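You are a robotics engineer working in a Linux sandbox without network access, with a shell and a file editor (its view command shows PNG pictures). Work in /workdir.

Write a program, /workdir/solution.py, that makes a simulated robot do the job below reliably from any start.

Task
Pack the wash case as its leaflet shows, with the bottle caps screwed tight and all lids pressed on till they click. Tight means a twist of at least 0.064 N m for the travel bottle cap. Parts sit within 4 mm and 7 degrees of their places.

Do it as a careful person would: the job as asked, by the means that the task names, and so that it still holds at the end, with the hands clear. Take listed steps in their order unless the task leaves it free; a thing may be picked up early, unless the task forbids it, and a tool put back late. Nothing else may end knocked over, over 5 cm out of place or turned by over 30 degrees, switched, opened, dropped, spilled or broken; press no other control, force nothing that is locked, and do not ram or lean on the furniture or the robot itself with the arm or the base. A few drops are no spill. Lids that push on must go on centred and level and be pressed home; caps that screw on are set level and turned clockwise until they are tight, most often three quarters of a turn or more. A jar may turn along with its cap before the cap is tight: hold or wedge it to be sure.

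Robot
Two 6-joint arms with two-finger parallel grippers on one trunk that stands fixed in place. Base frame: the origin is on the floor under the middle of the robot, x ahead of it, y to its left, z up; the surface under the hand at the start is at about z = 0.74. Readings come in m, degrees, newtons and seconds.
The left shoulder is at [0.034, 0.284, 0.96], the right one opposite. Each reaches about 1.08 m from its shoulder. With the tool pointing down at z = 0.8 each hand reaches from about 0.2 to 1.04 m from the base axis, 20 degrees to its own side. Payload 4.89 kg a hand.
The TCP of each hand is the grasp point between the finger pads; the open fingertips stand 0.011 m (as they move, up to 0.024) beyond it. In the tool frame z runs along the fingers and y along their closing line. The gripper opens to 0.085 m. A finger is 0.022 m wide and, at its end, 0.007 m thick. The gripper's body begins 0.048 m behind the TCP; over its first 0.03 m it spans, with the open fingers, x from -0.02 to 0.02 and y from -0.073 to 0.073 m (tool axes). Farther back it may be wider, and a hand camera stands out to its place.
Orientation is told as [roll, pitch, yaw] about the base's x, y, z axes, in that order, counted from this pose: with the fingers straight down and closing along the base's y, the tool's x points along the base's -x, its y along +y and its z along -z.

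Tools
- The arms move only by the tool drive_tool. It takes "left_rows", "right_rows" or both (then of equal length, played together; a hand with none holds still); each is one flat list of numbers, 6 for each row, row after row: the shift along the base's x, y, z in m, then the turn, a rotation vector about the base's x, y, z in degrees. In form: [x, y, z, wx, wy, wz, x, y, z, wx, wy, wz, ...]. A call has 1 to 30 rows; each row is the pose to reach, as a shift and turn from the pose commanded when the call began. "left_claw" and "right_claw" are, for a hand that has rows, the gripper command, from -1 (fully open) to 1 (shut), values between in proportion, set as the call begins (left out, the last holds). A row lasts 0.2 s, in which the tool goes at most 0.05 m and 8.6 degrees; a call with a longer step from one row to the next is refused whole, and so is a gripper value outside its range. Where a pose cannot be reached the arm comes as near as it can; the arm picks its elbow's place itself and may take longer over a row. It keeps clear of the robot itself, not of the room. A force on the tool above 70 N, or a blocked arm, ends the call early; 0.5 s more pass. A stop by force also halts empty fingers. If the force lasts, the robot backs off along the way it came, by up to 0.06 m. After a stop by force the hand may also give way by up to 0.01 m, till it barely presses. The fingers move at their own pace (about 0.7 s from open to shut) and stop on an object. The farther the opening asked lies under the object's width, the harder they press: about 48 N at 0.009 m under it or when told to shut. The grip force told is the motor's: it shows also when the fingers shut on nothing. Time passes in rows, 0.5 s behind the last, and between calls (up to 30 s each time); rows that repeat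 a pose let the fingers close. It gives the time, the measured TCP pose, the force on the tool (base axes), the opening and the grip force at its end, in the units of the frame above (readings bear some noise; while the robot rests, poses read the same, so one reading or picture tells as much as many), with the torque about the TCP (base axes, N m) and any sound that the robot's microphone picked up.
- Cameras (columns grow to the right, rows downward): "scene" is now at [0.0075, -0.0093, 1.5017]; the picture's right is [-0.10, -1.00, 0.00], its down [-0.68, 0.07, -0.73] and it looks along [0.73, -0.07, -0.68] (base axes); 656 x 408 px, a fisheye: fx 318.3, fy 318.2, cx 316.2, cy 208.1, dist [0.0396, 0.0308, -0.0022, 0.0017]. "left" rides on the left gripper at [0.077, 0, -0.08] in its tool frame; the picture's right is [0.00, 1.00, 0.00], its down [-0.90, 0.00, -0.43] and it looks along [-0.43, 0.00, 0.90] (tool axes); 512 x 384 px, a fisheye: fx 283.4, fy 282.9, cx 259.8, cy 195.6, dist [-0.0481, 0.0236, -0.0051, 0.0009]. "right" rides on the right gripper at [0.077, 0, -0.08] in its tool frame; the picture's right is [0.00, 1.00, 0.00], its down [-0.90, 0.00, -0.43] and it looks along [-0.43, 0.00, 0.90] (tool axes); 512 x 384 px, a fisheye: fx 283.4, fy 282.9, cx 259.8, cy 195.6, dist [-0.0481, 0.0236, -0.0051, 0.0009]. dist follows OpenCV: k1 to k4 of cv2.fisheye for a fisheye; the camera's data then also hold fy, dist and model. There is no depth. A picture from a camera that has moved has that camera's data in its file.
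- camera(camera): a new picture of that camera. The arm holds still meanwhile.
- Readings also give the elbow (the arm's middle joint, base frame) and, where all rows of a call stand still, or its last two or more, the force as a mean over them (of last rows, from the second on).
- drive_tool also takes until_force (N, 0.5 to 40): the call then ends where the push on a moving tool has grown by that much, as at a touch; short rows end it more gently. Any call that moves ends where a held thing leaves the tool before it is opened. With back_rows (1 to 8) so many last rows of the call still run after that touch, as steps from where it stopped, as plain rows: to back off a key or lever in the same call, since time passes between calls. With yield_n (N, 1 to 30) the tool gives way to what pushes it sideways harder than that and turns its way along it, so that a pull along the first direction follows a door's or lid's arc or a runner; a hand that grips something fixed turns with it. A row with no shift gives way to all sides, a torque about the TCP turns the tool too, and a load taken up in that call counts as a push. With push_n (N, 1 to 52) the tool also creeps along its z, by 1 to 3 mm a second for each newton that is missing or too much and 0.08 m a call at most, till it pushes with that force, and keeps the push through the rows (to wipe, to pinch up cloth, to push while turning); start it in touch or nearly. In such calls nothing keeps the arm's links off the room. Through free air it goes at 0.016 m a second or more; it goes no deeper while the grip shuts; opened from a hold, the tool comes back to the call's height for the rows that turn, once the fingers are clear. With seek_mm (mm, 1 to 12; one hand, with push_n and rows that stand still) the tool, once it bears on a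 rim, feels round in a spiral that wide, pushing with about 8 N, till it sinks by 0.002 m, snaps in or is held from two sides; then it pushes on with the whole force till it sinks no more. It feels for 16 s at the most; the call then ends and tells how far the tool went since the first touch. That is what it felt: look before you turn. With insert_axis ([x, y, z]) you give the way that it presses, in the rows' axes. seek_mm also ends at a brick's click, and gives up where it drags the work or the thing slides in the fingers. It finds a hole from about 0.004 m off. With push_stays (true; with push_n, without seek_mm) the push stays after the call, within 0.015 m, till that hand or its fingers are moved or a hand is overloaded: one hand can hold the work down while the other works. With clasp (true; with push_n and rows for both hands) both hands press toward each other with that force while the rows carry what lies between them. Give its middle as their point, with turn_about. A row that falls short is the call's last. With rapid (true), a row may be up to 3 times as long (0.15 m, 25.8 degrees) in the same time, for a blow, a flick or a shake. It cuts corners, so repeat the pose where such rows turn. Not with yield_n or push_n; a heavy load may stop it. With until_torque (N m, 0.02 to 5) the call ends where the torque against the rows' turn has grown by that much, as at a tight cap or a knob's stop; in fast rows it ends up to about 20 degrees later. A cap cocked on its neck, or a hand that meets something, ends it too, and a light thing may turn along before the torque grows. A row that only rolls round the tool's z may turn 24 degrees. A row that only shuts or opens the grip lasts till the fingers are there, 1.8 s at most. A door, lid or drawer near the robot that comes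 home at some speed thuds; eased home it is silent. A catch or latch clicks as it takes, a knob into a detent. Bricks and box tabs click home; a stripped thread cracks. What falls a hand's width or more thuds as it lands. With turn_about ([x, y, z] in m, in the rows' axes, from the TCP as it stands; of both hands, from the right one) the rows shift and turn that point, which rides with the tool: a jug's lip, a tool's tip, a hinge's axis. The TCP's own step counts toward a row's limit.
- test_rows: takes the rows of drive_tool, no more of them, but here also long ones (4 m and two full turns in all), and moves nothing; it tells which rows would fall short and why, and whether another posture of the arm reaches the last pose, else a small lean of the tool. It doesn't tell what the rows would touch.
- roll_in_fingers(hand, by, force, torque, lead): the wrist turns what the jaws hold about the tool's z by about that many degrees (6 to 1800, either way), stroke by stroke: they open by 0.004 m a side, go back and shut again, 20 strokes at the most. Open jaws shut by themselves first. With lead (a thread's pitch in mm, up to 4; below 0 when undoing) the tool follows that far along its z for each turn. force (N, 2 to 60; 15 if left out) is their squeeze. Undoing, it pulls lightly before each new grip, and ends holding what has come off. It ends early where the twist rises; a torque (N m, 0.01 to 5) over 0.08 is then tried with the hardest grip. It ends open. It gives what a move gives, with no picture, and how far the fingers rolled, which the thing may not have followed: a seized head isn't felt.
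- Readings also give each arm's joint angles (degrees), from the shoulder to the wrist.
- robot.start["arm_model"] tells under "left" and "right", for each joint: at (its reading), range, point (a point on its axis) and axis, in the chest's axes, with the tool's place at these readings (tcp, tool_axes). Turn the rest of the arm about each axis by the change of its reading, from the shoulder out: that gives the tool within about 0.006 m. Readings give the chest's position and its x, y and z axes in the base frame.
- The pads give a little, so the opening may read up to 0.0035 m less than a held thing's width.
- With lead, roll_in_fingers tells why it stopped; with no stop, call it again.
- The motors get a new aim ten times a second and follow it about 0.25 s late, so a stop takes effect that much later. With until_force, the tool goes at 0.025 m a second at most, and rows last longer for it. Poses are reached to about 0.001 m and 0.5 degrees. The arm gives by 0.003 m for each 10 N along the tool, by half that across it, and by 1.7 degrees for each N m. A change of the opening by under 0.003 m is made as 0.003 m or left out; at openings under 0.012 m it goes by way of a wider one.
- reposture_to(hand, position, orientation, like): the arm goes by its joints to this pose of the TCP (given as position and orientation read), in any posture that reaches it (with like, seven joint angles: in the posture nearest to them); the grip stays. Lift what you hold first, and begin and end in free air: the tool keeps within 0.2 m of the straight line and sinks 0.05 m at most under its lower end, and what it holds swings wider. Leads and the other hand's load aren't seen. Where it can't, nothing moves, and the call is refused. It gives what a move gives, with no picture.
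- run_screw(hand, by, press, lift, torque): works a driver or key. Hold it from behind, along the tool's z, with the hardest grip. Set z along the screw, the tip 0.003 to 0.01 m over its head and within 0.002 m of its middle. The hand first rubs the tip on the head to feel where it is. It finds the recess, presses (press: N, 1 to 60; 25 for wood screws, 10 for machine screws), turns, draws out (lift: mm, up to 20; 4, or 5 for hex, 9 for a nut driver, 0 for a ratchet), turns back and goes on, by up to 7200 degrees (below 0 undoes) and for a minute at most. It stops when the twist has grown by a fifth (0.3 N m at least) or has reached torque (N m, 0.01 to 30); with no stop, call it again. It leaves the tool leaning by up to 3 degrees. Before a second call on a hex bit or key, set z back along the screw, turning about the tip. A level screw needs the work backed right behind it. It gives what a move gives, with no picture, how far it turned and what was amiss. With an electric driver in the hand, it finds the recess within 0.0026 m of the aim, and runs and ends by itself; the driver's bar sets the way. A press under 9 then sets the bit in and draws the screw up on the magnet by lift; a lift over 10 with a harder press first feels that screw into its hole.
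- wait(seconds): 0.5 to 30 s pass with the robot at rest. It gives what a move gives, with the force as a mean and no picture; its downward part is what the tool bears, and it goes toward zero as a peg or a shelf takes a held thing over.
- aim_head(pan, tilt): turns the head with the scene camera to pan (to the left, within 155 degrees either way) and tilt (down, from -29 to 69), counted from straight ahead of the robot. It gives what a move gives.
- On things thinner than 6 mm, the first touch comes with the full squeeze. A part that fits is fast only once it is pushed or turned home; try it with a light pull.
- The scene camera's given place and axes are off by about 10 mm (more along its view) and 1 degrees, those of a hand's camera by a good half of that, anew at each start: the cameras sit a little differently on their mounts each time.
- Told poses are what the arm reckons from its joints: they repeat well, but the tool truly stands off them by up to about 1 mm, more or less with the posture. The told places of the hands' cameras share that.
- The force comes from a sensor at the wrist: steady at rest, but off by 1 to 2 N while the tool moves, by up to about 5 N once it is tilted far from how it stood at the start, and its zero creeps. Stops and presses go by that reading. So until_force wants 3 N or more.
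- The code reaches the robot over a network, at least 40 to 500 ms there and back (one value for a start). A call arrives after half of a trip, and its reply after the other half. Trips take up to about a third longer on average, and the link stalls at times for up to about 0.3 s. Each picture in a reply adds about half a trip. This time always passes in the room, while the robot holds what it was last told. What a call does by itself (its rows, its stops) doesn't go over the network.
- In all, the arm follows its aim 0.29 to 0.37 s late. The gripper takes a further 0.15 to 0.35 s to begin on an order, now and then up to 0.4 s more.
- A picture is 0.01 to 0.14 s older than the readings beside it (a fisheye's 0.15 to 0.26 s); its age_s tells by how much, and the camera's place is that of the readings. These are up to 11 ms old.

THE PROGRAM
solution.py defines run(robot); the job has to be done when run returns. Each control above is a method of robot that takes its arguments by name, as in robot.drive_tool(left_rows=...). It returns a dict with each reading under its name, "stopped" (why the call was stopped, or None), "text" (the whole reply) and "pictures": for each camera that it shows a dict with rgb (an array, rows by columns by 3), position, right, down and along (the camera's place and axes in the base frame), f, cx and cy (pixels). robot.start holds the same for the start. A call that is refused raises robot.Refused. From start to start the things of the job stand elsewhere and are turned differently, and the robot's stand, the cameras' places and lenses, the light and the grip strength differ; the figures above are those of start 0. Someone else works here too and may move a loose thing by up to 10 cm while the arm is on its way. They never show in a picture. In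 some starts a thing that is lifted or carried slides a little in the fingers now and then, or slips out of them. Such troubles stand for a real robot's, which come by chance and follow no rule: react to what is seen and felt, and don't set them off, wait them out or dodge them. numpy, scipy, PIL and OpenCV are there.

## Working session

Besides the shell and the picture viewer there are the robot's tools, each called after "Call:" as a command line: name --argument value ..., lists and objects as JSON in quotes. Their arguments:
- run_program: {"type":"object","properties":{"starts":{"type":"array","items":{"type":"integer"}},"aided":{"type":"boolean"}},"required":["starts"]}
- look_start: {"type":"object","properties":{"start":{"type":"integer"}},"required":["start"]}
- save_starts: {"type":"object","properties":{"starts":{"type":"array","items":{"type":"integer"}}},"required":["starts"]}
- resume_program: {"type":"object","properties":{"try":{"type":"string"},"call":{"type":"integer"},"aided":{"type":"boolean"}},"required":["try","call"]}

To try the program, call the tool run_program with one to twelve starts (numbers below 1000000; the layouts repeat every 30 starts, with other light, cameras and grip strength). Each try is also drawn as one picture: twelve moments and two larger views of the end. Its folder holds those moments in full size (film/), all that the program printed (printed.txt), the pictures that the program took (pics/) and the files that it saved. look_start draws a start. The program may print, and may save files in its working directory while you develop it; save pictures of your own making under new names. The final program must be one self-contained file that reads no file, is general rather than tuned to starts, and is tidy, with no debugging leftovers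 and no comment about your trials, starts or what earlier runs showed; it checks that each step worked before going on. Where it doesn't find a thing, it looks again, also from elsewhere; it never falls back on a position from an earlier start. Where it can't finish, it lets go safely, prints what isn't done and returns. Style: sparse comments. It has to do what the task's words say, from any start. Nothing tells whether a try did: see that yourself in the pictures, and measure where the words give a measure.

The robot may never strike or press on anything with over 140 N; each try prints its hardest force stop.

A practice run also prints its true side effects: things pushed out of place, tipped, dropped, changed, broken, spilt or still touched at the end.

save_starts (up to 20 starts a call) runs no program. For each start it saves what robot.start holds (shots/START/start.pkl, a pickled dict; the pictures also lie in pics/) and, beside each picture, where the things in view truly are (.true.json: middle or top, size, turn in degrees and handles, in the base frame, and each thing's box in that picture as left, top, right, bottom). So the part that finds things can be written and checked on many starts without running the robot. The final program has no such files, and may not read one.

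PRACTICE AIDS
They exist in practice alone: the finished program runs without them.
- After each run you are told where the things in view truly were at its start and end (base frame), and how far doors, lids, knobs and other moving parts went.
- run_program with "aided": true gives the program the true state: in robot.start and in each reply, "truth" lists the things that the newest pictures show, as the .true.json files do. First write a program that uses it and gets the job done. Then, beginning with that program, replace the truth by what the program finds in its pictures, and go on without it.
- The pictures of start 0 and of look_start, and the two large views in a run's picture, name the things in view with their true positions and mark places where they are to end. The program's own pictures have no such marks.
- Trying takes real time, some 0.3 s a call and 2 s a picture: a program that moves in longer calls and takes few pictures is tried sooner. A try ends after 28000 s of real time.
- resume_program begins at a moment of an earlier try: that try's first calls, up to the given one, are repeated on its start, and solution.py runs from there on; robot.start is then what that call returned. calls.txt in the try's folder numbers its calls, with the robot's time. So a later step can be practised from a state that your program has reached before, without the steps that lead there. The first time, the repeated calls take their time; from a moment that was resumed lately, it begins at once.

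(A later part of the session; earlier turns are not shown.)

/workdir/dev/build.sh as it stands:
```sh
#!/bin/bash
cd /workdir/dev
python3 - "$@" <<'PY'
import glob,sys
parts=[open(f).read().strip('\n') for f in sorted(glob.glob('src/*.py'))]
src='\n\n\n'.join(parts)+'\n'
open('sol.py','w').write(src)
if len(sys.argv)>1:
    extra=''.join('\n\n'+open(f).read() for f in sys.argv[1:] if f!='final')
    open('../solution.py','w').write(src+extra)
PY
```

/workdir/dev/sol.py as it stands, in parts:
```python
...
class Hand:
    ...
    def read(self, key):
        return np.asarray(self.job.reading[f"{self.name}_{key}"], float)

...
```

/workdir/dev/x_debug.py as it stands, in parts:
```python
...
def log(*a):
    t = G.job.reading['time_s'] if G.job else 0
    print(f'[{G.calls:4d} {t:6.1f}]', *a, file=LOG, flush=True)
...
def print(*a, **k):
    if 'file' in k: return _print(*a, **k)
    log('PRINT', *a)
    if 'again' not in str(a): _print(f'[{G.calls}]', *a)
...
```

```bash
cd /workdir/dev; python3 - <<'E'
import re,glob
for f in sorted(glob.glob('../runs/060*/log.txt')):
    n=[];on=False
    for l in open(f):
        if '== screw' in l: on=True; n.append(0)
        elif '########' in l: on=False
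        if on and 't_claw=1 ' in l: n[-1]+=1
    print(f[8:22],n)
def show(run,name):
    L=open(f'../runs/{run}/log.txt').read().splitlines(); on=False
    print('=====',run,name)
    for l in L:
        if '== screw' in l: on=name in l
        elif '########' in l: on=False
        if on and ('torque=' in l or 'PRINT' in l or 't_claw=1 ' in l):
            l=re.sub(r'\s+',' ',l).replace('[ ','[').replace(' ]',']')
            l=re.sub(r'stopped in row (\d+).*',r'STOP\1',l); l=re.sub(r' d\[.*?\]','',l)
            print(l[:170])
show('060_start160','shampoo'); show('060_start3007','shampoo')
E
grep -h PRINT ../runs/060*/log.txt | grep -v "debug stop\|Not done" | cut -c14- | sort | uniq -c
```

```text
060_start144/l [2, 2, 2]
060_start160/l [8, 2, 3]
060_start164/l [2, 5, 5]
060_start21/lo [2, 4, 4]
060_start242/l [2, 2, 2]
060_start244/l [2, 2, 2]
060_start3007/ [4, 2, 2]
060_start9/log [5, 2, 3]
===== 060_start160 shampoo
[139 328.9] l n5 w[0. 0. 0.] t_claw=1 -> p [924.9 44.4 854.6] o [0.1 -18.2 25.] F [-0.7 -0.3 -0.4] T [0.06, -0.11, -0.02] g30.0/31 
[141 333.5] l n14 w[0. 0. -110.] push_n=14.1 torque=0.3 -> p [929.5 51.9 852.8] o [0.7 -18.4 -85.1] F [0.1 1.2 13.9] T [-0.06, 0.07, 0.03] g29.6/31 
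[146 346.8] l n5 w[0. 0. 0.] t_claw=1 -> p [925.7 43.7 854.8] o [0. -17.9 24.9] F [-0.9 -0.1 -1.] T [0.03, -0.17, -0.03] g29.6/30 
[148 351.4] l n14 w[0. -0. -110.] push_n=13.7 torque=0.3 -> p [929.8 50.9 853.6] o [0.2 -18.3 -85.3] F [-0.6 -1. 13.9] T [-0.19, 0.01, 0.04] g29.6/30 
[153 364.9] l n5 w[0. 0. 0.] t_claw=1 -> p [925.6 43.9 852.6] o [-0.2 -17.9 25.1] F [-0.8 0.1 -0.9] T [0.0, -0.14, -0.03] g30.0/31 
[155 369.2] l n14 w[0. 0. -110.] push_n=13.9 torque=0.3 -> p [929.7 50.9 851.4] o [0.2 -18.4 -85.] F [0.4 -1. 14.7] T [-0.05, -0.11, 0.07] g30.0/31 
[160 382.7] l n5 w[0. 0. 0.] t_claw=1 -> p [925.1 44.3 850.9] o [0.1 -18.1 24.8] F [-0.6 -0.1 -0.9] T [0.03, -0.11, -0.02] g29.6/31 
[162 387.1] l n14 w[0. 0. -110.] push_n=13.8 torque=0.3 -> p [929.6 51.1 850.2] o [0.2 -18.4 -85.1] F [1.1 -0.6 13.6] T [-0.13, -0.03, 0.04] g29.6/30 
[167 400.4] l n5 w[0. 0. 0.] t_claw=1 -> p [925.7 44.2 851.] o [-0.3 -17.9 24.7] F [-0.7 -0.2 0.] T [0.06, -0.14, -0.01] g29.6/31 
[169 404.7] l n7 w[-0. -0. -55.1] push_n=13.8 torque=0.3 -> p [926. 48.3 849.9] o [0. -18.3 -30.2] F [-2.9 1. 13.6] T [-0.03, -0.07, 0.02] g29.6/31 
[171 409.1] l n7 w[-0. 0. -55.19] push_n=20 torque=0.3 -> p [929.5 50.9 848.8] o [0.4 -18.5 -85.5] F [-0.1 0.1 20.2] T [-0.04, 0.07, 0.11] g29.6/30 
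[176 421.0] l n5 w[0. 0. 0.] t_claw=1 -> p [925.4 44.2 849.8] o [0. -17.9 24.8] F [-1.1 -0.7 -0.1] T [0.09, -0.16, 0.0] g30.0/30 
[178 425.8] l n14 w[0. 0. -110.] push_n=20 torque=0.095 -> p [925.8 45.4 846.6] o [0. -18.8 20.4] F [-1.3 -0.7 0.3] T [0.02, -0.12, 0.0] g30.0/31 STOP3
[180 429.1] l n14 w[0. 0. -105.6] push_n=20 torque=0.095 -> p [926. 45.9 843.6] o [-0.1 -19.2 10.2] F [-0.9 -0.8 1.7] T [0.0, -0.13, -0.02] g30.0/31 STOP3
[185 437.4] l n5 w[0. 0. 0.] t_claw=1 -> p [925.5 44.3 849.2] o [0. -18.1 25.] F [-0.6 -0.3 -1.2] T [0.07, -0.14, -0.02] g29.6/31 
[187 441.8] l n4 w[-0. 0. -25.] push_n=20 torque=0.3 -> p [925.8 46.7 845.9] o [0.2 -19. 0.5] F [-2. 1.2 19.] T [0.03, -0.21, 0.13] g29.6/31 
[189 445.6] l n11 w[-0. 0. -85.56] push_n=20 torque=0.095 -> p [926.6 47.4 845.7] o [0.1 -18.8 -11.1] F [-1.9 -0.7 2.5] T [-0.02, -0.05, -0.02] g29.6/31 STOP3
[191 449.1] l n10 w[-0. 0. -73.93] push_n=20 torque=0.095 -> p [926.5 47.8 845.4] o [0.1 -19.7 -15.7] F [-1.8 -0.4 2.6] T [-0.02, -0.13, 0.0] g29.6/30 STOP3
[196 458.2] l n5 w[0. 0. 0.] t_claw=1 -> p [925.4 44.4 849.2] o [-0.2 -17.9 25.2] F [-1.1 0.2 -0.6] T [0.0, -0.18, -0.03] g29.6/31 
[198 462.8] l n4 w[-0. 0. -25.] push_n=20 torque=0.3 -> p [925.7 46.3 846.5] o [0. -18.8 0.4] F [-5. 1.7 19.1] T [0.09, -0.24, 0.18] g29.6/30 
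[200 467.0] l n11 w[-0. 0. -85.26] push_n=20 torque=0.095 -> p [925.9 46.1 846.6] o [-0.1 -18.8 -1.] F [-1.6 -0.7 2.2] T [0.0, -0.06, 0.0] g29.6/31 STOP2
[202 470.1] l n11 w[-0. 0. -83.83] push_n=20 torque=0.095 -> p [925.8 46. 846.3] o [-0.1 -19.7 -2.1] F [-1.9 -0.5 2.] T [-0.05, -0.2, -0.01] g29.6/31 STOP2
===== 060_start3007 shampoo
[157 328.2] l n5 w[0. 0. 0.] t_claw=1 -> p [842.3 66.9 852.5] o [0. 0.1 149.6] F [-0.3 -0.4 0.3] T [0.07, -0.06, 0.01] g29.9/29 
[159 332.6] l n21 w[-0. 0. -165.] push_n=13 torque=0.3 -> p [844.2 65.6 851.1] o [0. -0.2 -15.5] F [0.2 -2.1 11.4] T [-0.14, -0.26, 0.02] g29.9/29 
[160 337.6] l n21 w[0. -0. -165.] push_n=13 torque=0.3 -> p [842.8 66.3 849.5] o [0.3 0.2 179.5] F [-4.2 1.2 11.4] T [0.04, 0.0, 0.02] g29.9/29 
[166 357.9] l n5 w[0. 0. 0.] t_claw=1 -> p [843. 66.8 849.7] o [-0.1 -0.3 149.7] F [-0.1 -0.2 0.2] T [0.05, -0.03, 0.02] g29.9/28 
[168 362.1] l n21 w[0. -0. -164.9] push_n=12.8 torque=0.3 -> p [844.3 65.6 847.9] o [-0.2 -0.6 -15.3] F [1.4 0.6 12.6] T [0.0, -0.11, 0.03] g29.9/29 
[170 369.1] l n8 w[0. 0. -59.9] push_n=20 torque=0.3 -> p [843.8 65.2 840.7] o [0.1 -0.5 -74.8] F [-2.2 -0.3 20.] T [0.04, 0.12, 0.12] g29.1/29 
[176 384.4] l n5 w[0. 0. 0.] t_claw=1 -> p [843.2 66.7 848.3] o [-0.3 0.2 149.7] F [-0.3 -0.4 -0.9] T [0.06, -0.05, 0.0] g29.9/29 
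[178 388.6] l n4 w[-0. 0. -25.] push_n=20 torque=0.3 -> p [843.9 66. 841.9] o [-0.4 0.7 124.7] F [-1. -0.9 18.7] T [-0.07, -0.02, 0.09] g29.6/28 
[183 397.4] l n5 w[0. 0. 0.] t_claw=1 -> p [842.7 66.3 848.] o [0. -0.2 149.7] F [-0.2 0.1 0.2] T [0.0, -0.07, 0.0] g29.1/29 
[185 401.7] l n4 w[-0. -0. -25.] push_n=20 torque=0.3 -> p [843.9 66.2 847.5] o [-0.2 0.4 125.1] F [-2.1 2. 20.5] T [-0.02, 0.03, 0.12] g29.6/29 
[187 405.3] l n21 w[0. -0. -164.45] push_n=20 torque=0.095 -> p [844.3 65.9 847.6] o [0. 0.5 123.4] F [-2.3 -0.3 2.8] T [-0.11, -0.07, -0.02] g29.6/29 STOP2
[189 408.3] l n21 w[0. 0. -167.84] push_n=20 torque=0.095 -> p [845.3 65.7 847.1] o [-0.3 0.8 122.6] F [-1.7 -0.9 1.9] T [0.02, -0.06, 0.0] g29.6/29 STOP2
      2  PRINT the shampoo bottle's cap has moved; trying again
      1  PRINT the wash case has moved; trying again
```

```bash
cd /workdir/dev; echo '{}' > cfg.json; ./build.sh final; rm -rf /workdir/__pycache__; cp ../solution.py final_v4.py; diff final_v3.py final_v4.py; awk 'length>120' ../solution.py | wc -l; grep -n "open(\|pickle\|truth\|debug\|import " ../solution.py; python3 -m pyflakes ../solution.py 2>&1 | head; wc -l ../solution.py
```

```text
1805c1805
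<         while cap.turned < 3 * THREAD:
---
>         for _ in range(16):
1813,1816c1813,1815
<                 left = THREAD - cap.turned - angle
<                 by, twist = (min(span - angle, left + 8), JAM_TWIST) if left > 0 else (span - angle, TIGHT_TWIST)
<                 hand.push(WEDGING_PUSH)
<                 stops = 0 if hand.push(WEDGING_PUSH, turning(by), until_torque=twist) else stops + 1
---
>                 by, push, twist = next_turn(THREAD - cap.turned - angle, float(hand.read("grasp_force")))
>                 hand.push(push)
>                 stops = 0 if hand.push(push, turning(min(by, span - angle)), until_torque=twist) else stops + 1
1817a1817,1820
>                 # Fingers that have crept down the cap may be turning the bottle instead.
>                 if (cap.home @ grip)[2, 3] - hand.pose[2, 3] > 4.5 * MM:
>                     stops, cap.turned = 0, min(cap.turned, THREAD - 10 - angle)
>                     break
1820,1821d1822
<             cap.set(lifted(cap.pose, hand.pose[2, 3] - first[2, 3]), cap.parent)
<             hand.grip(ajar(hold) + 4 * MM)
1823c1824,1827
<             if cap.pose[2, 3] - cap.home[2, 3] > (cap.seat.loose * left / THREAD + 2.2) * MM or stops == 2 and left:
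---
>             due = cap.home[2, 3] + cap.seat.loose * MM * left / THREAD
>             cap.set(lifted(cap.pose, max(hand.pose[2, 3] - first[2, 3], due - cap.pose[2, 3])), cap.parent)
>             hand.grip(ajar(hold) + 4 * MM)
>             if cap.pose[2, 3] > due + 2.2 * MM or stops == 2 and left:
1890a1895,1903
> 
> 
> def next_turn(left, squeeze):
>     """Degrees, push and stopping twist for a cap with so much thread left; only the thread's end is stiff."""
>     if left > 55:
>         return left - 45, min(WEDGING_PUSH, 0.45 * squeeze), JAM_TWIST
>     if left > -8:
>         return left + 15, WEDGING_PUSH, JAM_TWIST
>     return 360, WEDGING_PUSH, TIGHT_TWIST
0
2:from dataclasses import dataclass, field
3:from functools import lru_cache
5:import cv2
6:import numpy as np
7:from scipy.ndimage import gaussian_filter, gaussian_filter1d
8:from scipy.sparse import csgraph, csr_matrix
9:from scipy.spatial.transform import Rotation
python3.13: No module named pyflakes
1955 ../solution.py
```

Call:
run_program --starts '[3013,3014,3015,3016,3017,3018,3019,3020,3021,3022,3023,3024]'

```text
start 3013: the program ran to its end; ended at 1118 s after 505 calls; force stops 0; side effects: none; picture: runs/061_start3013/film.png
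truly, at the start (base frame, m): wash case middle [0.782, -0.05, 0.757], turned -90.0 degrees; shampoo bottle middle [0.818, 0.297, 0.781], turned -170.0 degrees; shower gel bottle middle [0.817, 0.111, 0.781], turned -81.0 degrees; conditioner bottle middle [0.897, 0.312, 0.781], turned -149.0 degrees; day cream pot middle [0.844, 0.192, 0.754], turned -3.0 degrees; night cream pot middle [0.762, 0.217, 0.754], turned -18.0 degrees; toothbrush tube middle [0.73, 0.096, 0.789], turned -179.0 degrees; travel soap dish middle [0.63, 0.091, 0.749], turned 77.0 degrees; guest soap middle [0.65, -0.005, 0.752], turned 29.0 degrees; travel bottle cap middle [0.916, -0.14, 0.75], turned -102.0 degrees; travel bottle cap middle [0.614, 0.397, 0.75], turned 44.0 degrees; travel bottle cap middle [0.815, 0.426, 0.75], turned 30.0 degrees; cream pot lid middle [0.902, 0.126, 0.748], turned -79.0 degrees; cream pot lid middle [0.729, 0.299, 0.748], turned -142.0 degrees; soap dish lid middle [0.681, -0.401, 0.751], turned -155.0 degrees; wash case lid middle [0.868, -0.371, 0.797], turned -3.0 degrees
truly, at the end (base frame, m): wash case middle [0.781, -0.049, 0.757], turned -90.0 degrees; shampoo bottle middle [0.813, 0.025, 0.789], turned 112.0 degrees; shower gel bottle middle [0.813, -0.028, 0.789], turned -152.0 degrees; conditioner bottle middle [0.813, -0.079, 0.789], turned -19.0 degrees; day cream pot middle [0.75, 0.025, 0.779], turned -44.0 degrees; night cream pot middle [0.75, -0.03, 0.779], turned -149.0 degrees; toothbrush tube middle [0.813, -0.128, 0.794], turned 91.0 degrees; travel soap dish middle [0.751, -0.103, 0.775], turned 90.0 degrees; guest soap middle [0.751, -0.104, 0.783], turned 90.0 degrees; travel bottle cap middle [0.813, 0.025, 0.828],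 turned 172.0 degrees; travel bottle cap middle [0.813, -0.079, 0.828], turned 5.0 degrees; cream pot lid middle [0.75, 0.025, 0.795], turned -6.0 degrees; cream pot lid middle [0.75, -0.03, 0.795], turned 178.0 degrees; soap dish lid middle [0.751, -0.103, 0.789], turned 91.0 degrees; wash case lid middle [0.781, -0.049, 0.821], turned 90.0 degrees
the day cream pot's lid has moved; trying again
The wash case is packed and shut.

start 3014: the program ran to its end; ended at 1367 s after 659 calls; force stops 0; side effects: none; picture: runs/061_start3014/film.png
truly, at the start (base frame, m): wash case middle [0.887, 0.064, 0.757], turned -88.0 degrees; shampoo bottle middle [0.9, 0.318, 0.781], turned 18.0 degrees; shower gel bottle middle [0.869, 0.246, 0.781], turned -4.0 degrees; conditioner bottle middle [0.727, 0.46, 0.781], turned 8.0 degrees; day cream pot middle [0.757, 0.321, 0.754], turned -13.0 degrees; night cream pot middle [0.784, 0.572, 0.754], turned -93.0 degrees; toothbrush tube middle [0.705, 0.244, 0.789], turned 89.0 degrees; travel soap dish middle [0.756, -0.057, 0.749], turned -74.0 degrees; guest soap middle [0.775, -0.175, 0.752], turned -122.0 degrees; travel bottle cap middle [0.943, 0.566, 0.75], turned 54.0 degrees; travel bottle cap middle [0.89, 0.383, 0.75], turned 91.0 degrees; travel bottle cap middle [0.909, 0.473, 0.75], turned -133.0 degrees; cream pot lid middle [0.734, 0.185, 0.748], turned -151.0 degrees; cream pot lid middle [1.089, 0.435, 0.748], turned 132.0 degrees; soap dish lid middle [0.742, -0.287, 0.751], turned 116.0 degrees; wash case lid middle [0.95, -0.3, 0.797], turned 117.0 degrees
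truly, at the end (base frame, m): wash case middle [0.888, 0.065, 0.757], turned -89.0 degrees; shampoo bottle middle [0.92, 0.139, 0.789], turned 126.0 degrees; shower gel bottle middle [0.92, 0.088, 0.789], turned 93.0 degrees; conditioner bottle middle [0.921, 0.035, 0.789], turned 165.0 degrees; day cream pot middle [0.856, 0.139, 0.779], turned -71.0 degrees; night cream pot middle [0.857, 0.084, 0.779], turned -130.0 degrees; toothbrush tube middle [0.923, -0.013, 0.794], turned 50.0 degrees; travel soap dish middle [0.858, 0.011, 0.775], turned 91.0 degrees; travel bottle cap middle [0.921, 0.035, 0.828], turned 61.0 degrees; travel bottle cap middle [0.92, 0.088, 0.828], turned -13.0 degrees; travel bottle cap middle [0.92, 0.139, 0.828], turned -154.0 degrees; cream pot lid middle [0.856, 0.139, 0.795], turned -160.0 degrees; cream pot lid middle [0.857, 0.084, 0.795], turned 87.0 degrees; soap dish lid middle [0.858, 0.011, 0.789], turned 92.0 degrees; wash case lid middle [0.888, 0.065, 0.821], turned -89.0 degrees
the day cream pot has moved; trying again
the wash case lid does not go in; trying again
The wash case is packed and shut.

start 3015: the program ran to its end; ended at 1337 s after 541 calls; force stops 0; side effects: none; picture: runs/061_start3015/film.png
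truly, at the start (base frame, m): wash case middle [0.852, -0.046, 0.757], turned -92.0 degrees; shampoo bottle middle [0.606, 0.209, 0.781], turned 92.0 degrees; shower gel bottle middle [0.719, 0.228, 0.781], turned -180.0 degrees; conditioner bottle middle [0.687, 0.516, 0.781], turned 121.0 degrees; day cream pot middle [0.821, 0.445, 0.754], turned 65.0 degrees; night cream pot middle [0.839, 0.169, 0.754], turned 12.0 degrees; toothbrush tube middle [0.675, 0.413, 0.789], turned 29.0 degrees; travel soap dish middle [0.655, -0.114, 0.749], turned 1.0 degrees; guest soap middle [0.71, -0.013, 0.752], turned -117.0 degrees; travel bottle cap middle [0.906, 0.143, 0.75], turned 174.0 degrees; travel bottle cap middle [0.607, 0.416, 0.75], turned -125.0 degrees; travel bottle cap middle [0.779, 0.112, 0.75], turned -9.0 degrees; cream pot lid middle [0.631, 0.029, 0.748], turned -163.0 degrees; cream pot lid middle [0.661, 0.101, 0.748], turned -31.0 degrees; soap dish lid middle [0.653, -0.218, 0.751], turned 161.0 degrees; wash case lid middle [0.963, -0.312, 0.797], turned -52.0 degrees
truly, at the end (base frame, m): wash case middle [0.852, -0.048, 0.757], turned -92.0 degrees; shampoo bottle middle [0.888, 0.025, 0.789], turned -164.0 degrees; shower gel bottle middle [0.886, -0.027, 0.789], turned -82.0 degrees; conditioner bottle middle [0.884, -0.079, 0.789], turned -82.0 degrees; day cream pot middle [0.825, 0.028, 0.779], turned -8.0 degrees; night cream pot middle [0.823, -0.028, 0.779], turned -10.0 degrees; toothbrush tube middle [0.882, -0.128, 0.794], turned -144.0 degrees; travel soap dish middle [0.819, -0.101, 0.775], turned 88.0 degrees; guest soap middle [0.818, -0.101, 0.783], turned 87.0 degrees; travel bottle cap middle [0.888, 0.025, 0.828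], turned -15.0 degrees; travel bottle cap middle [0.884, -0.079, 0.828], turned -88.0 degrees; travel bottle cap middle [0.886, -0.027, 0.828], turned -91.0 degrees; cream pot lid middle [0.825, 0.028, 0.795], turned 114.0 degrees; cream pot lid middle [0.823, -0.028, 0.795], turned -13.0 degrees; soap dish lid middle [0.819, -0.101, 0.789], turned 88.0 degrees; wash case lid middle [0.852, -0.048, 0.821], turned 88.0 degrees
The wash case is packed and shut.

start 3016: the program ran to its end; ended at 1080 s after 493 calls; force stops 0; side effects: none; picture: runs/061_start3016/film.png
truly, at the start (base frame, m): wash case middle [0.794, 0.017, 0.757], turned -92.0 degrees; shampoo bottle middle [0.919, 0.196, 0.781], turned 73.0 degrees; shower gel bottle middle [0.929, 0.332, 0.781], turned -138.0 degrees; conditioner bottle middle [0.718, 0.272, 0.781], turned -14.0 degrees; day cream pot middle [0.823, 0.379, 0.754], turned 14.0 degrees; night cream pot middle [0.787, 0.188, 0.754], turned -174.0 degrees; toothbrush tube middle [0.674, 0.144, 0.789], turned -44.0 degrees; travel soap dish middle [0.726, -0.225, 0.749], turned 153.0 degrees; guest soap middle [0.778, -0.347, 0.752], turned 53.0 degrees; travel bottle cap middle [0.912, -0.031, 0.75], turned -70.0 degrees; travel bottle cap middle [0.956, 0.072, 0.75], turned -133.0 degrees; travel bottle cap middle [0.905, 0.407, 0.75], turned -58.0 degrees; cream pot lid middle [0.676, -0.021, 0.748], turned -68.0 degrees; cream pot lid middle [0.838, 0.301, 0.748], turned 14.0 degrees; soap dish lid middle [0.72, -0.436, 0.751], turned 2.0 degrees; wash case lid middle [0.917, -0.395, 0.797], turned -97.0 degrees
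truly, at the end (base frame, m): wash case middle [0.794, 0.016, 0.757], turned -91.0 degrees; shampoo bottle middle [0.829, 0.089, 0.789], turned 89.0 degrees; shower gel bottle middle [0.828, 0.037, 0.789], turned 110.0 degrees; conditioner bottle middle [0.826, -0.015, 0.789], turned -112.0 degrees; day cream pot middle [0.766, 0.091, 0.779], turned -77.0 degrees; night cream pot middle [0.763, 0.036, 0.779], turned -166.0 degrees; toothbrush tube middle [0.824, -0.064, 0.794], turned 75.0 degrees; travel soap dish middle [0.761, -0.036, 0.775], turned 89.0 degrees; guest soap middle [0.761, -0.037, 0.783], turned 89.0 degrees; travel bottle cap middle [0.829, 0.089, 0.828], turned 96.0 degrees; travel bottle cap middle [0.826, -0.015, 0.828], turned 117.0 degrees; travel bottle cap middle [0.828, 0.037, 0.828], turned -120.0 degrees; cream pot lid middle [0.763, 0.036, 0.795], turned 101.0 degrees; cream pot lid middle [0.766, 0.091, 0.795], turned 41.0 degrees; soap dish lid middle [0.761, -0.036, 0.789], turned 89.0 degrees; wash case lid middle [0.794, 0.016, 0.821], turned 89.0 degrees
The wash case is packed and shut.

start 3017: the program ran to its end; ended at 1355 s after 652 calls; force stops 0; side effects: none; picture: runs/061_start3017/film.png
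truly, at the start (base frame, m): wash case middle [0.887, -0.078, 0.757], turned 89.0 degrees; shampoo bottle middle [0.9, 0.325, 0.781], turned 120.0 degrees; shower gel bottle middle [1.013, 0.357, 0.781], turned -100.0 degrees; conditioner bottle middle [0.868, 0.251, 0.781], turned -156.0 degrees; day cream pot middle [0.789, 0.422, 0.754], turned -153.0 degrees; night cream pot middle [0.733, -0.053, 0.754], turned 155.0 degrees; toothbrush tube middle [0.751, 0.108, 0.789], turned -161.0 degrees; travel soap dish middle [0.76, -0.21, 0.749], turned -80.0 degrees; guest soap middle [0.679, -0.194, 0.752], turned -65.0 degrees; travel bottle cap middle [1.055, 0.285, 0.75], turned 39.0 degrees; travel bottle cap middle [0.721, 0.041, 0.75], turned 179.0 degrees; travel bottle cap middle [0.684, 0.372, 0.75], turned -54.0 degrees; cream pot lid middle [0.873, 0.144, 0.748], turned 21.0 degrees; cream pot lid middle [0.751, 0.178, 0.748], turned 46.0 degrees; soap dish lid middle [0.782, -0.376, 0.751], turned 73.0 degrees; wash case lid middle [0.948, -0.427, 0.797], turned -106.0 degrees
truly, at the end (base frame, m): wash case middle [0.885, -0.083, 0.757], turned 89.0 degrees; shampoo bottle middle [0.851, -0.157, 0.789], turned -20.0 degrees; shower gel bottle middle [0.852, -0.104, 0.789], turned 108.0 degrees; conditioner bottle middle [0.853, -0.052, 0.789], turned 63.0 degrees; day cream pot middle [0.915, -0.157, 0.779], turned -125.0 degrees; toothbrush tube middle [0.854, -0.004, 0.794], turned 164.0 degrees; travel bottle cap middle [0.853, -0.052, 0.828], turned 35.0 degrees; travel bottle cap middle [0.851, -0.157, 0.828], turned -53.0 degrees; soap dish lid middle [0.916, -0.03, 0.789], turned 89.0 degrees; wash case lid middle [0.885, -0.083, 0.821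], turned 89.0 degrees
the day cream pot has moved; trying again
the day cream pot's lid slipped out of the fingers; trying again
the wash case lid does not go in; trying again
The wash case is packed and shut.

start 3018: the program ran to its end; ended at 1067 s after 483 calls; force stops 0; side effects: none; picture: runs/061_start3018/film.png
truly, at the start (base frame, m): wash case middle [0.782, 0.0, 0.757], turned -90.0 degrees; shampoo bottle middle [0.99, 0.293, 0.781], turned -64.0 degrees; shower gel bottle middle [0.823, 0.239, 0.781], turned -61.0 degrees; conditioner bottle middle [0.863, 0.308, 0.781], turned -98.0 degrees; day cream pot middle [0.891, 0.194, 0.754], turned 114.0 degrees; night cream pot middle [0.896, 0.071, 0.754], turned 105.0 degrees; toothbrush tube middle [0.691, 0.385, 0.789], turned -138.0 degrees; travel soap dish middle [0.645, -0.014, 0.749], turned -31.0 degrees; guest soap middle [0.647, -0.447, 0.752], turned 161.0 degrees; travel bottle cap middle [0.948, 0.393, 0.75], turned -75.0 degrees; travel bottle cap middle [0.66, 0.096, 0.75], turned 152.0 degrees; travel bottle cap middle [0.668, 0.304, 0.75], turned -168.0 degrees; cream pot lid middle [0.661, 0.182, 0.748], turned 174.0 degrees; cream pot lid middle [0.759, 0.368, 0.748], turned 27.0 degrees; soap dish lid middle [0.769, -0.204, 0.751], turned 76.0 degrees; wash case lid middle [0.865, -0.359, 0.797], turned 9.0 degrees
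truly, at the end (base frame, m): wash case middle [0.783, -0.001, 0.757], turned -91.0 degrees; shampoo bottle middle [0.816, 0.073, 0.789], turned -42.0 degrees; shower gel bottle middle [0.816, 0.021, 0.789], turned -169.0 degrees; conditioner bottle middle [0.815, -0.031, 0.789], turned -36.0 degrees; day cream pot middle [0.753, 0.074, 0.779], turned -48.0 degrees; night cream pot middle [0.753, 0.019, 0.779], turned 124.0 degrees; toothbrush tube middle [0.814, -0.079, 0.794], turned 51.0 degrees; travel soap dish middle [0.751, -0.054, 0.775], turned -91.0 degrees; guest soap middle [0.75, -0.053, 0.783], turned -90.0 degrees; travel bottle cap middle [0.816, 0.073, 0.828], turned -174.0 degrees; travel bottle cap middle [0.815, -0.031, 0.828], turned -116.0 degrees; travel bottle cap middle [0.816, 0.021, 0.828], turned 34.0 degrees; cream pot lid middle [0.753, 0.019, 0.795], turned -147.0 degrees; cream pot lid middle [0.753, 0.074, 0.795], turned -14.0 degrees; soap dish lid middle [0.751, -0.054, 0.789], turned 90.0 degrees; wash case lid middle [0.783, -0.001, 0.821], turned -91.0 degrees
The wash case is packed and shut.

start 3019: the program ran to its end; ended at 1054 s after 529 calls; force stops 0; side effects: none; picture: runs/061_start3019/film.png
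truly, at the start (base frame, m): wash case middle [0.717, 0.069, 0.757], turned -52.0 degrees; shampoo bottle middle [0.819, 0.427, 0.781], turned 60.0 degrees; shower gel bottle middle [0.885, 0.076, 0.781], turned -88.0 degrees; conditioner bottle middle [0.709, 0.486, 0.781], turned 60.0 degrees; day cream pot middle [0.633, 0.478, 0.754], turned -138.0 degrees; night cream pot middle [0.615, 0.303, 0.754], turned -51.0 degrees; toothbrush tube middle [0.622, 0.376, 0.789], turned 10.0 degrees; travel soap dish middle [0.661, -0.171, 0.749], turned -81.0 degrees; guest soap middle [0.732, -0.342, 0.752], turned -17.0 degrees; travel bottle cap middle [0.724, 0.385, 0.75], turned 75.0 degrees; travel bottle cap middle [1.01, 0.45, 0.75], turned -66.0 degrees; travel bottle cap middle [0.939, 0.377, 0.75], turned -1.0 degrees; cream pot lid middle [0.72, 0.259, 0.748], turned -109.0 degrees; cream pot lid middle [0.834, 0.269, 0.748], turned 148.0 degrees; soap dish lid middle [0.631, -0.329, 0.751], turned 158.0 degrees; wash case lid middle [0.857, -0.19, 0.797], turned 91.0 degrees
truly, at the end (base frame, m): wash case middle [0.717, 0.069, 0.757], turned -52.0 degrees; shampoo bottle middle [0.698, 0.148, 0.789], turned -9.0 degrees; shower gel bottle middle [0.73, 0.107, 0.789], turned -132.0 degrees; conditioner bottle middle [0.761, 0.065, 0.789], turned 37.0 degrees; day cream pot middle [0.647, 0.109, 0.779], turned 153.0 degrees; night cream pot middle [0.681, 0.066, 0.779], turned 38.0 degrees; toothbrush tube middle [0.791, 0.026, 0.794], turned -42.0 degrees; travel soap dish middle [0.726, 0.009, 0.775], turned 128.0 degrees; guest soap middle [0.725, 0.008, 0.783], turned 128.0 degrees; travel bottle cap middle [0.761, 0.065, 0.828], turned -178.0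 degrees; travel bottle cap middle [0.698, 0.148, 0.828], turned 75.0 degrees; travel bottle cap middle [0.73, 0.107, 0.828], turned 114.0 degrees; cream pot lid middle [0.681, 0.066, 0.795], turned 146.0 degrees; cream pot lid middle [0.647, 0.109, 0.795], turned -134.0 degrees; soap dish lid middle [0.726, 0.009, 0.789], turned -52.0 degrees; wash case lid middle [0.717, 0.069, 0.821], turned -52.0 degrees
the shower gel bottle's cap slipped out of the fingers; trying again
The wash case is packed and shut.

start 3020: the program ran to its end; ended at 1282 s after 498 calls; force stops 0; side effects: none; picture: runs/061_start3020/film.png
truly, at the start (base frame, m): wash case middle [0.809, -0.031, 0.757], turned -179.0 degrees; shampoo bottle middle [0.901, 0.105, 0.781], turned 41.0 degrees; shower gel bottle middle [1.084, 0.382, 0.781], turned -116.0 degrees; conditioner bottle middle [0.853, 0.454, 0.781], turned 147.0 degrees; day cream pot middle [0.792, 0.569, 0.754], turned -132.0 degrees; night cream pot middle [0.952, 0.388, 0.754], turned -93.0 degrees; toothbrush tube middle [0.663, 0.347, 0.789], turned -81.0 degrees; travel soap dish middle [0.627, -0.061, 0.749], turned -125.0 degrees; guest soap middle [0.636, -0.184, 0.752], turned 158.0 degrees; travel bottle cap middle [0.846, 0.267, 0.75], turned 39.0 degrees; travel bottle cap middle [0.762, 0.363, 0.75], turned -46.0 degrees; travel bottle cap middle [0.727, 0.188, 0.75], turned -33.0 degrees; cream pot lid middle [0.619, 0.232, 0.748], turned -14.0 degrees; cream pot lid middle [0.648, 0.105, 0.748], turned -92.0 degrees; soap dish lid middle [0.727, -0.328, 0.751], turned 72.0 degrees; wash case lid middle [0.913, -0.258, 0.797], turned -114.0 degrees
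truly, at the end (base frame, m): wash case middle [0.813, -0.032, 0.757], turned -178.0 degrees; shampoo bottle middle [0.888, -0.062, 0.789], turned 28.0 degrees; shower gel bottle middle [0.836, -0.063, 0.789], turned 155.0 degrees; conditioner bottle middle [0.785, -0.064, 0.789], turned 30.0 degrees; day cream pot middle [0.886, 0.002, 0.779], turned 49.0 degrees; night cream pot middle [0.832, 0.0, 0.779], turned 129.0 degrees; toothbrush tube middle [0.735, -0.067, 0.794], turned 121.0 degrees; travel soap dish middle [0.759, -0.003, 0.775], turned -178.0 degrees; guest soap middle [0.759, -0.002, 0.783], turned -178.0 degrees; travel bottle cap middle [0.888, -0.062, 0.828], turned -64.0 degrees; travel bottle cap middle [0.836, -0.063, 0.828], turned -124.0 degrees; travel bottle cap middle [0.785, -0.064, 0.828], turned -80.0 degrees; cream pot lid middle [0.832, 0.0, 0.795], turned -94.0 degrees; cream pot lid middle [0.886, 0.002, 0.795], turned 30.0 degrees; soap dish lid middle [0.759, -0.003, 0.789], turned -178.0 degrees; wash case lid middle [0.813, -0.032, 0.821], turned -178.0 degrees
The wash case is packed and shut.

start 3021: the program ran to its end; ended at 1017 s after 510 calls; force stops 0; side effects: none; picture: runs/061_start3021/film.png
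truly, at the start (base frame, m): wash case middle [0.789, -0.004, 0.757], turned -91.0 degrees; shampoo bottle middle [0.837, 0.201, 0.781], turned -109.0 degrees; shower gel bottle middle [0.824, 0.267, 0.781], turned 169.0 degrees; conditioner bottle middle [0.902, 0.324, 0.781], turned 42.0 degrees; day cream pot middle [0.641, 0.399, 0.754], turned 149.0 degrees; night cream pot middle [0.668, 0.128, 0.754], turned -152.0 degrees; toothbrush tube middle [0.681, 0.266, 0.789], turned 65.0 degrees; travel soap dish middle [0.65, -0.137, 0.749], turned 77.0 degrees; guest soap middle [0.704, -0.267, 0.752], turned -59.0 degrees; travel bottle cap middle [0.689, 0.332, 0.75], turned 5.0 degrees; travel bottle cap middle [0.687, 0.207, 0.75], turned 171.0 degrees; travel bottle cap middle [0.617, 0.207, 0.75], turned -58.0 degrees; cream pot lid middle [0.91, 0.022, 0.748], turned 158.0 degrees; cream pot lid middle [0.603, 0.33, 0.748], turned -4.0 degrees; soap dish lid middle [0.669, -0.379, 0.751], turned -134.0 degrees; wash case lid middle [0.864, -0.331, 0.797], turned -65.0 degrees
truly, at the end (base frame, m): wash case middle [0.79, -0.004, 0.757], turned -93.0 degrees; shampoo bottle middle [0.826, 0.068, 0.789], turned 142.0 degrees; shower gel bottle middle [0.824, 0.016, 0.789], turned 101.0 degrees; conditioner bottle middle [0.821, -0.036, 0.789], turned 111.0 degrees; day cream pot middle [0.763, 0.071, 0.779], turned 87.0 degrees; night cream pot middle [0.76, 0.016, 0.779], turned -136.0 degrees; toothbrush tube middle [0.818, -0.085, 0.794], turned 172.0 degrees; travel soap dish middle [0.756, -0.056, 0.775], turned 87.0 degrees; guest soap middle [0.757, -0.056, 0.783], turned -92.0 degrees; travel bottle cap middle [0.826, 0.068, 0.828], turned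 131.0 degrees; travel bottle cap middle [0.821, -0.036, 0.828], turned -8.0 degrees; cream pot lid middle [0.763, 0.071, 0.795], turned 55.0 degrees; cream pot lid middle [0.76, 0.016, 0.795], turned -144.0 degrees; soap dish lid middle [0.756, -0.056, 0.789], turned -92.0 degrees; wash case lid middle [0.79, -0.004, 0.821], turned 87.0 degrees
the fingers did not take the shampoo bottle's cap as meant; trying again
The wash case is packed and shut.

start 3022: the program ran to its end; ended at 1190 s after 580 calls; force stops 0; side effects: none; picture: runs/061_start3022/film.png
truly, at the start (base frame, m): wash case middle [0.797, -0.08, 0.757], turned -91.0 degrees; shampoo bottle middle [0.667, 0.144, 0.781], turned 95.0 degrees; shower gel bottle middle [0.811, 0.25, 0.781], turned -95.0 degrees; conditioner bottle middle [0.708, 0.243, 0.781], turned -95.0 degrees; day cream pot middle [0.663, 0.053, 0.754], turned 150.0 degrees; night cream pot middle [0.784, 0.079, 0.754], turned -69.0 degrees; toothbrush tube middle [0.857, 0.114, 0.789], turned -148.0 degrees; travel soap dish middle [0.716, -0.346, 0.749], turned -155.0 degrees; guest soap middle [0.618, -0.247, 0.752], turned -83.0 degrees; travel bottle cap middle [0.908, 0.037, 0.75], turned 103.0 degrees; travel bottle cap middle [0.716, 0.313, 0.75], turned 160.0 degrees; travel bottle cap middle [0.615, 0.313, 0.75], turned -99.0 degrees; cream pot lid middle [0.627, -0.122, 0.748], turned -158.0 degrees; cream pot lid middle [0.621, -0.043, 0.748], turned -16.0 degrees; soap dish lid middle [0.699, -0.48, 0.751], turned 0.0 degrees; wash case lid middle [0.927, -0.416, 0.797], turned 64.0 degrees
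truly, at the end (base frame, m): wash case middle [0.882, -0.17, 0.757], turned -91.0 degrees; shampoo bottle middle [0.916, -0.096, 0.789], turned 68.0 degrees; shower gel bottle middle [0.915, -0.149, 0.789], turned 71.0 degrees; conditioner bottle middle [0.915, -0.2, 0.789], turned -148.0 degrees; day cream pot middle [0.852, -0.095, 0.779], turned 63.0 degrees; night cream pot middle [0.851, -0.15, 0.779], turned -20.0 degrees; toothbrush tube middle [0.914, -0.25, 0.794], turned -164.0 degrees; travel bottle cap middle [0.916, -0.096, 0.828], turned -83.0 degrees; travel bottle cap middle [0.915, -0.149, 0.828], turned -44.0 degrees; travel bottle cap middle [0.915, -0.2, 0.828], turned 13.0 degrees; cream pot lid middle [0.852, -0.095, 0.795], turned -48.0 degrees; cream pot lid middle [0.851, -0.15, 0.795], turned -97.0 degrees; soap dish lid middle [0.85, -0.224, 0.789], turned 90.0 degrees; wash case lid middle [0.882, -0.17, 0.821], turned -91.0 degrees
the wash case has moved; trying again
the conditioner bottle cannot be put in as it is held; trying again
the day cream pot slipped out of the fingers; trying again
The wash case is packed and shut.

start 3023: the program ran to its end; ended at 1334 s after 588 calls; force stops 0; side effects: none; picture: runs/061_start3023/film.png
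truly, at the start (base frame, m): wash case middle [0.782, -0.05, 0.757], turned -90.0 degrees; shampoo bottle middle [0.666, 0.045, 0.781], turned -64.0 degrees; shower gel bottle middle [0.89, -0.161, 0.781], turned 12.0 degrees; conditioner bottle middle [0.655, 0.336, 0.781], turned -154.0 degrees; day cream pot middle [0.618, 0.409, 0.754], turned 5.0 degrees; night cream pot middle [0.88, 0.154, 0.754], turned -143.0 degrees; toothbrush tube middle [0.666, 0.227, 0.789], turned -36.0 degrees; travel soap dish middle [0.639, -0.17, 0.749], turned 4.0 degrees; guest soap middle [0.71, -0.338, 0.752], turned -98.0 degrees; travel bottle cap middle [0.637, -0.017, 0.75], turned 142.0 degrees; travel bottle cap middle [0.603, 0.111, 0.75], turned -25.0 degrees; travel bottle cap middle [0.75, 0.095, 0.75], turned -162.0 degrees; cream pot lid middle [0.73, 0.21, 0.748], turned -121.0 degrees; cream pot lid middle [0.876, 0.31, 0.748], turned 131.0 degrees; soap dish lid middle [0.709, -0.466, 0.751], turned 51.0 degrees; wash case lid middle [0.918, -0.396, 0.797], turned 59.0 degrees
truly, at the end (base frame, m): wash case middle [0.783, -0.049, 0.757], turned -90.0 degrees; shampoo bottle middle [0.815, 0.025, 0.789], turned -42.0 degrees; shower gel bottle middle [0.815, -0.027, 0.789], turned -94.0 degrees; conditioner bottle middle [0.816, -0.079, 0.789], turned -13.0 degrees; day cream pot middle [0.752, 0.025, 0.779], turned -65.0 degrees; night cream pot middle [0.751, -0.031, 0.779], turned -92.0 degrees; toothbrush tube middle [0.815, -0.129, 0.794], turned -126.0 degrees; travel soap dish middle [0.751, -0.103, 0.775], turned 90.0 degrees; guest soap middle [0.752, -0.103, 0.783], turned -90.0 degrees; travel bottle cap middle [0.815, 0.025, 0.828], turned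 -146.0 degrees; travel bottle cap middle [0.815, -0.027, 0.828], turned -100.0 degrees; travel bottle cap middle [0.816, -0.079, 0.828], turned 84.0 degrees; cream pot lid middle [0.752, 0.025, 0.795], turned 108.0 degrees; cream pot lid middle [0.751, -0.031, 0.795], turned -161.0 degrees; soap dish lid middle [0.751, -0.103, 0.789], turned 90.0 degrees; wash case lid middle [0.783, -0.049, 0.821], turned -90.0 degrees
the conditioner bottle slipped out of the fingers; trying again
the conditioner bottle is to be gripped anew; trying again
the night cream pot's lid slipped out of the fingers; trying again
The wash case is packed and shut.

start 3024: the program ran to its end; ended at 1025 s after 504 calls; force stops 0; side effects: none; picture: runs/061_start3024/film.png
truly, at the start (base frame, m): wash case middle [0.671, -0.365, 0.757], turned -53.0 degrees; shampoo bottle middle [0.954, -0.412, 0.781], turned -19.0 degrees; shower gel bottle middle [0.732, -0.559, 0.781], turned -36.0 degrees; conditioner bottle middle [0.804, -0.054, 0.781], turned -131.0 degrees; day cream pot middle [0.863, -0.175, 0.754], turned -25.0 degrees; night cream pot middle [0.77, -0.188, 0.754], turned -92.0 degrees; toothbrush tube middle [0.826, -0.29, 0.789], turned 36.0 degrees; travel soap dish middle [0.514, -0.479, 0.749], turned 148.0 degrees; guest soap middle [0.534, -0.712, 0.752], turned -38.0 degrees; travel bottle cap middle [1.009, -0.211, 0.75], turned -110.0 degrees; travel bottle cap middle [0.796, -0.491, 0.75], turned 26.0 degrees; travel bottle cap middle [1.018, -0.44, 0.75], turned -127.0 degrees; cream pot lid middle [0.696, -0.145, 0.748], turned 56.0 degrees; cream pot lid middle [0.93, -0.333, 0.748], turned 153.0 degrees; soap dish lid middle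 [0.447, -0.582, 0.751], turned -105.0 degrees; wash case lid middle [0.355, -0.763, 0.797], turned 41.0 degrees
truly, at the end (base frame, m): wash case middle [0.67, -0.366, 0.757], turned -54.0 degrees; shampoo bottle middle [0.653, -0.287, 0.789], turned -145.0 degrees; shower gel bottle middle [0.684, -0.329, 0.789], turned -61.0 degrees; conditioner bottle middle [0.715, -0.371, 0.789], turned -157.0 degrees; day cream pot middle [0.602, -0.324, 0.779], turned -106.0 degrees; night cream pot middle [0.635, -0.369, 0.779], turned -31.0 degrees; toothbrush tube middle [0.743, -0.411, 0.794], turned 25.0 degrees; travel soap dish middle [0.677, -0.428, 0.775], turned -54.0 degrees; travel bottle cap middle [0.684, -0.329, 0.828], turned -46.0 degrees; travel bottle cap middle [0.653, -0.287, 0.828], turned 130.0 degrees; travel bottle cap middle [0.715, -0.371, 0.828], turned 164.0 degrees; cream pot lid middle [0.635, -0.369, 0.795], turned 36.0 degrees; cream pot lid middle [0.602, -0.324, 0.795], turned 55.0 degrees; soap dish lid middle [0.677, -0.428, 0.789], turned -53.0 degrees; wash case lid middle [0.67, -0.366, 0.821], turned -54.0 degrees
The wash case is packed and shut.
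```

```bash
cd /workdir; cmp solution.py dev/final_v4.py && echo same; ls runs | tail -20; cat dev/raw.py; cat dev/t27.py 2>/dev/null || find . -name t27.py
```

```text
same
060_start144
060_start160
060_start164
060_start21
060_start242
060_start244
060_start3007
060_start9
061_start3013
061_start3014
061_start3015
061_start3016
061_start3017
061_start3018
061_start3019
061_start3020
061_start3021
061_start3022
061_start3023
061_start3024
import sys,cv2,glob,numpy as np
r=sys.argv[1];ims=[]
for a in sys.argv[2:]:
    f=glob.glob(f'/workdir/runs/{r}/pics/{int(a):03d}_*.png')[0];im=cv2.imread(f)
    im=np.uint8(np.clip(im*1.4,0,255));cv2.putText(im,a,(4,16),0,.6,(0,255,255),2);ims.append(im)
cols=3;H,W=ims[0].shape[:2];rows=(len(ims)+cols-1)//cols;o=np.zeros((H*rows,W*cols,3),np.uint8)
for k,i in enumerate(ims):o[k//cols*H:k//cols*H+H,k%cols*W:k%cols*W+W]=i[:H,:W]
cv2.imwrite('/workdir/pics/m.png',o)
# soap against its dish, from a saved picture of an unaided try
import sys,json,glob
from sol import *
def check(run,n,dish,yaw):
    f=glob.glob(f'/workdir/runs/{run}/pics/{n:03d}_*.png')[0]
    pic=json.load(open(f[:-4]+'.json'));pic['rgb']=cv2.imread(f)[...,::-1].copy()
    v=View(pic);none=np.zeros(v.labels.shape,np.uint8)
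    d=upright(*dish,TABLE+.026,yaw);s=lifted(d,.005)
    g=np.array([8,8,0,0,0,5.])
    s=fit(SOAP,s,[v],[none],g,floor=TABLE+.036,reach=14)
    d=fit(DISH,d,[v],[v.cover([put(s.pose,SOAP.points)],2)],g,floor=TABLE+.0345,reach=14)
    r=inverse(d.pose)@s.pose
    print(run,n,'soap off mm',np.round(r[:2,3]*1e3,1),'yaw',round(yaw_of(r),1),'shares',round(s.share,2),round(d.share,2))
if __name__=='__main__':
    a=sys.argv[1:];check(a[0],int(a[1]),(float(a[2]),float(a[3])),float(a[4]))
```

```bash
cd /workdir; for s in 3013 3021 3014 3017 3022 3024; do echo == $s; ls runs/061_start$s; wc -l runs/061_start$s/calls.txt; cat runs/061_start$s/printed.txt | head -60; done
```

```text
== 3013
calls.txt
film
film.png
pics
printed.txt
solution.py
505 runs/061_start3013/calls.txt
the day cream pot's lid has moved; trying again
The wash case is packed and shut.
== 3021
calls.txt
film
film.png
pics
printed.txt
solution.py
510 runs/061_start3021/calls.txt
the fingers did not take the shampoo bottle's cap as meant; trying again
The wash case is packed and shut.
== 3014
calls.txt
film
film.png
pics
printed.txt
solution.py
659 runs/061_start3014/calls.txt
the day cream pot has moved; trying again
the wash case lid does not go in; trying again
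The wash case is packed and shut.
== 3017
calls.txt
film
film.png
pics
printed.txt
solution.py
652 runs/061_start3017/calls.txt
the day cream pot has moved; trying again
the day cream pot's lid slipped out of the fingers; trying again
the wash case lid does not go in; trying again
The wash case is packed and shut.
== 3022
calls.txt
film
film.png
pics
printed.txt
solution.py
580 runs/061_start3022/calls.txt
the wash case has moved; trying again
the conditioner bottle cannot be put in as it is held; trying again
the day cream pot slipped out of the fingers; trying again
The wash case is packed and shut.
== 3024
calls.txt
film
film.png
pics
printed.txt
solution.py
504 runs/061_start3024/calls.txt
The wash case is packed and shut.
```

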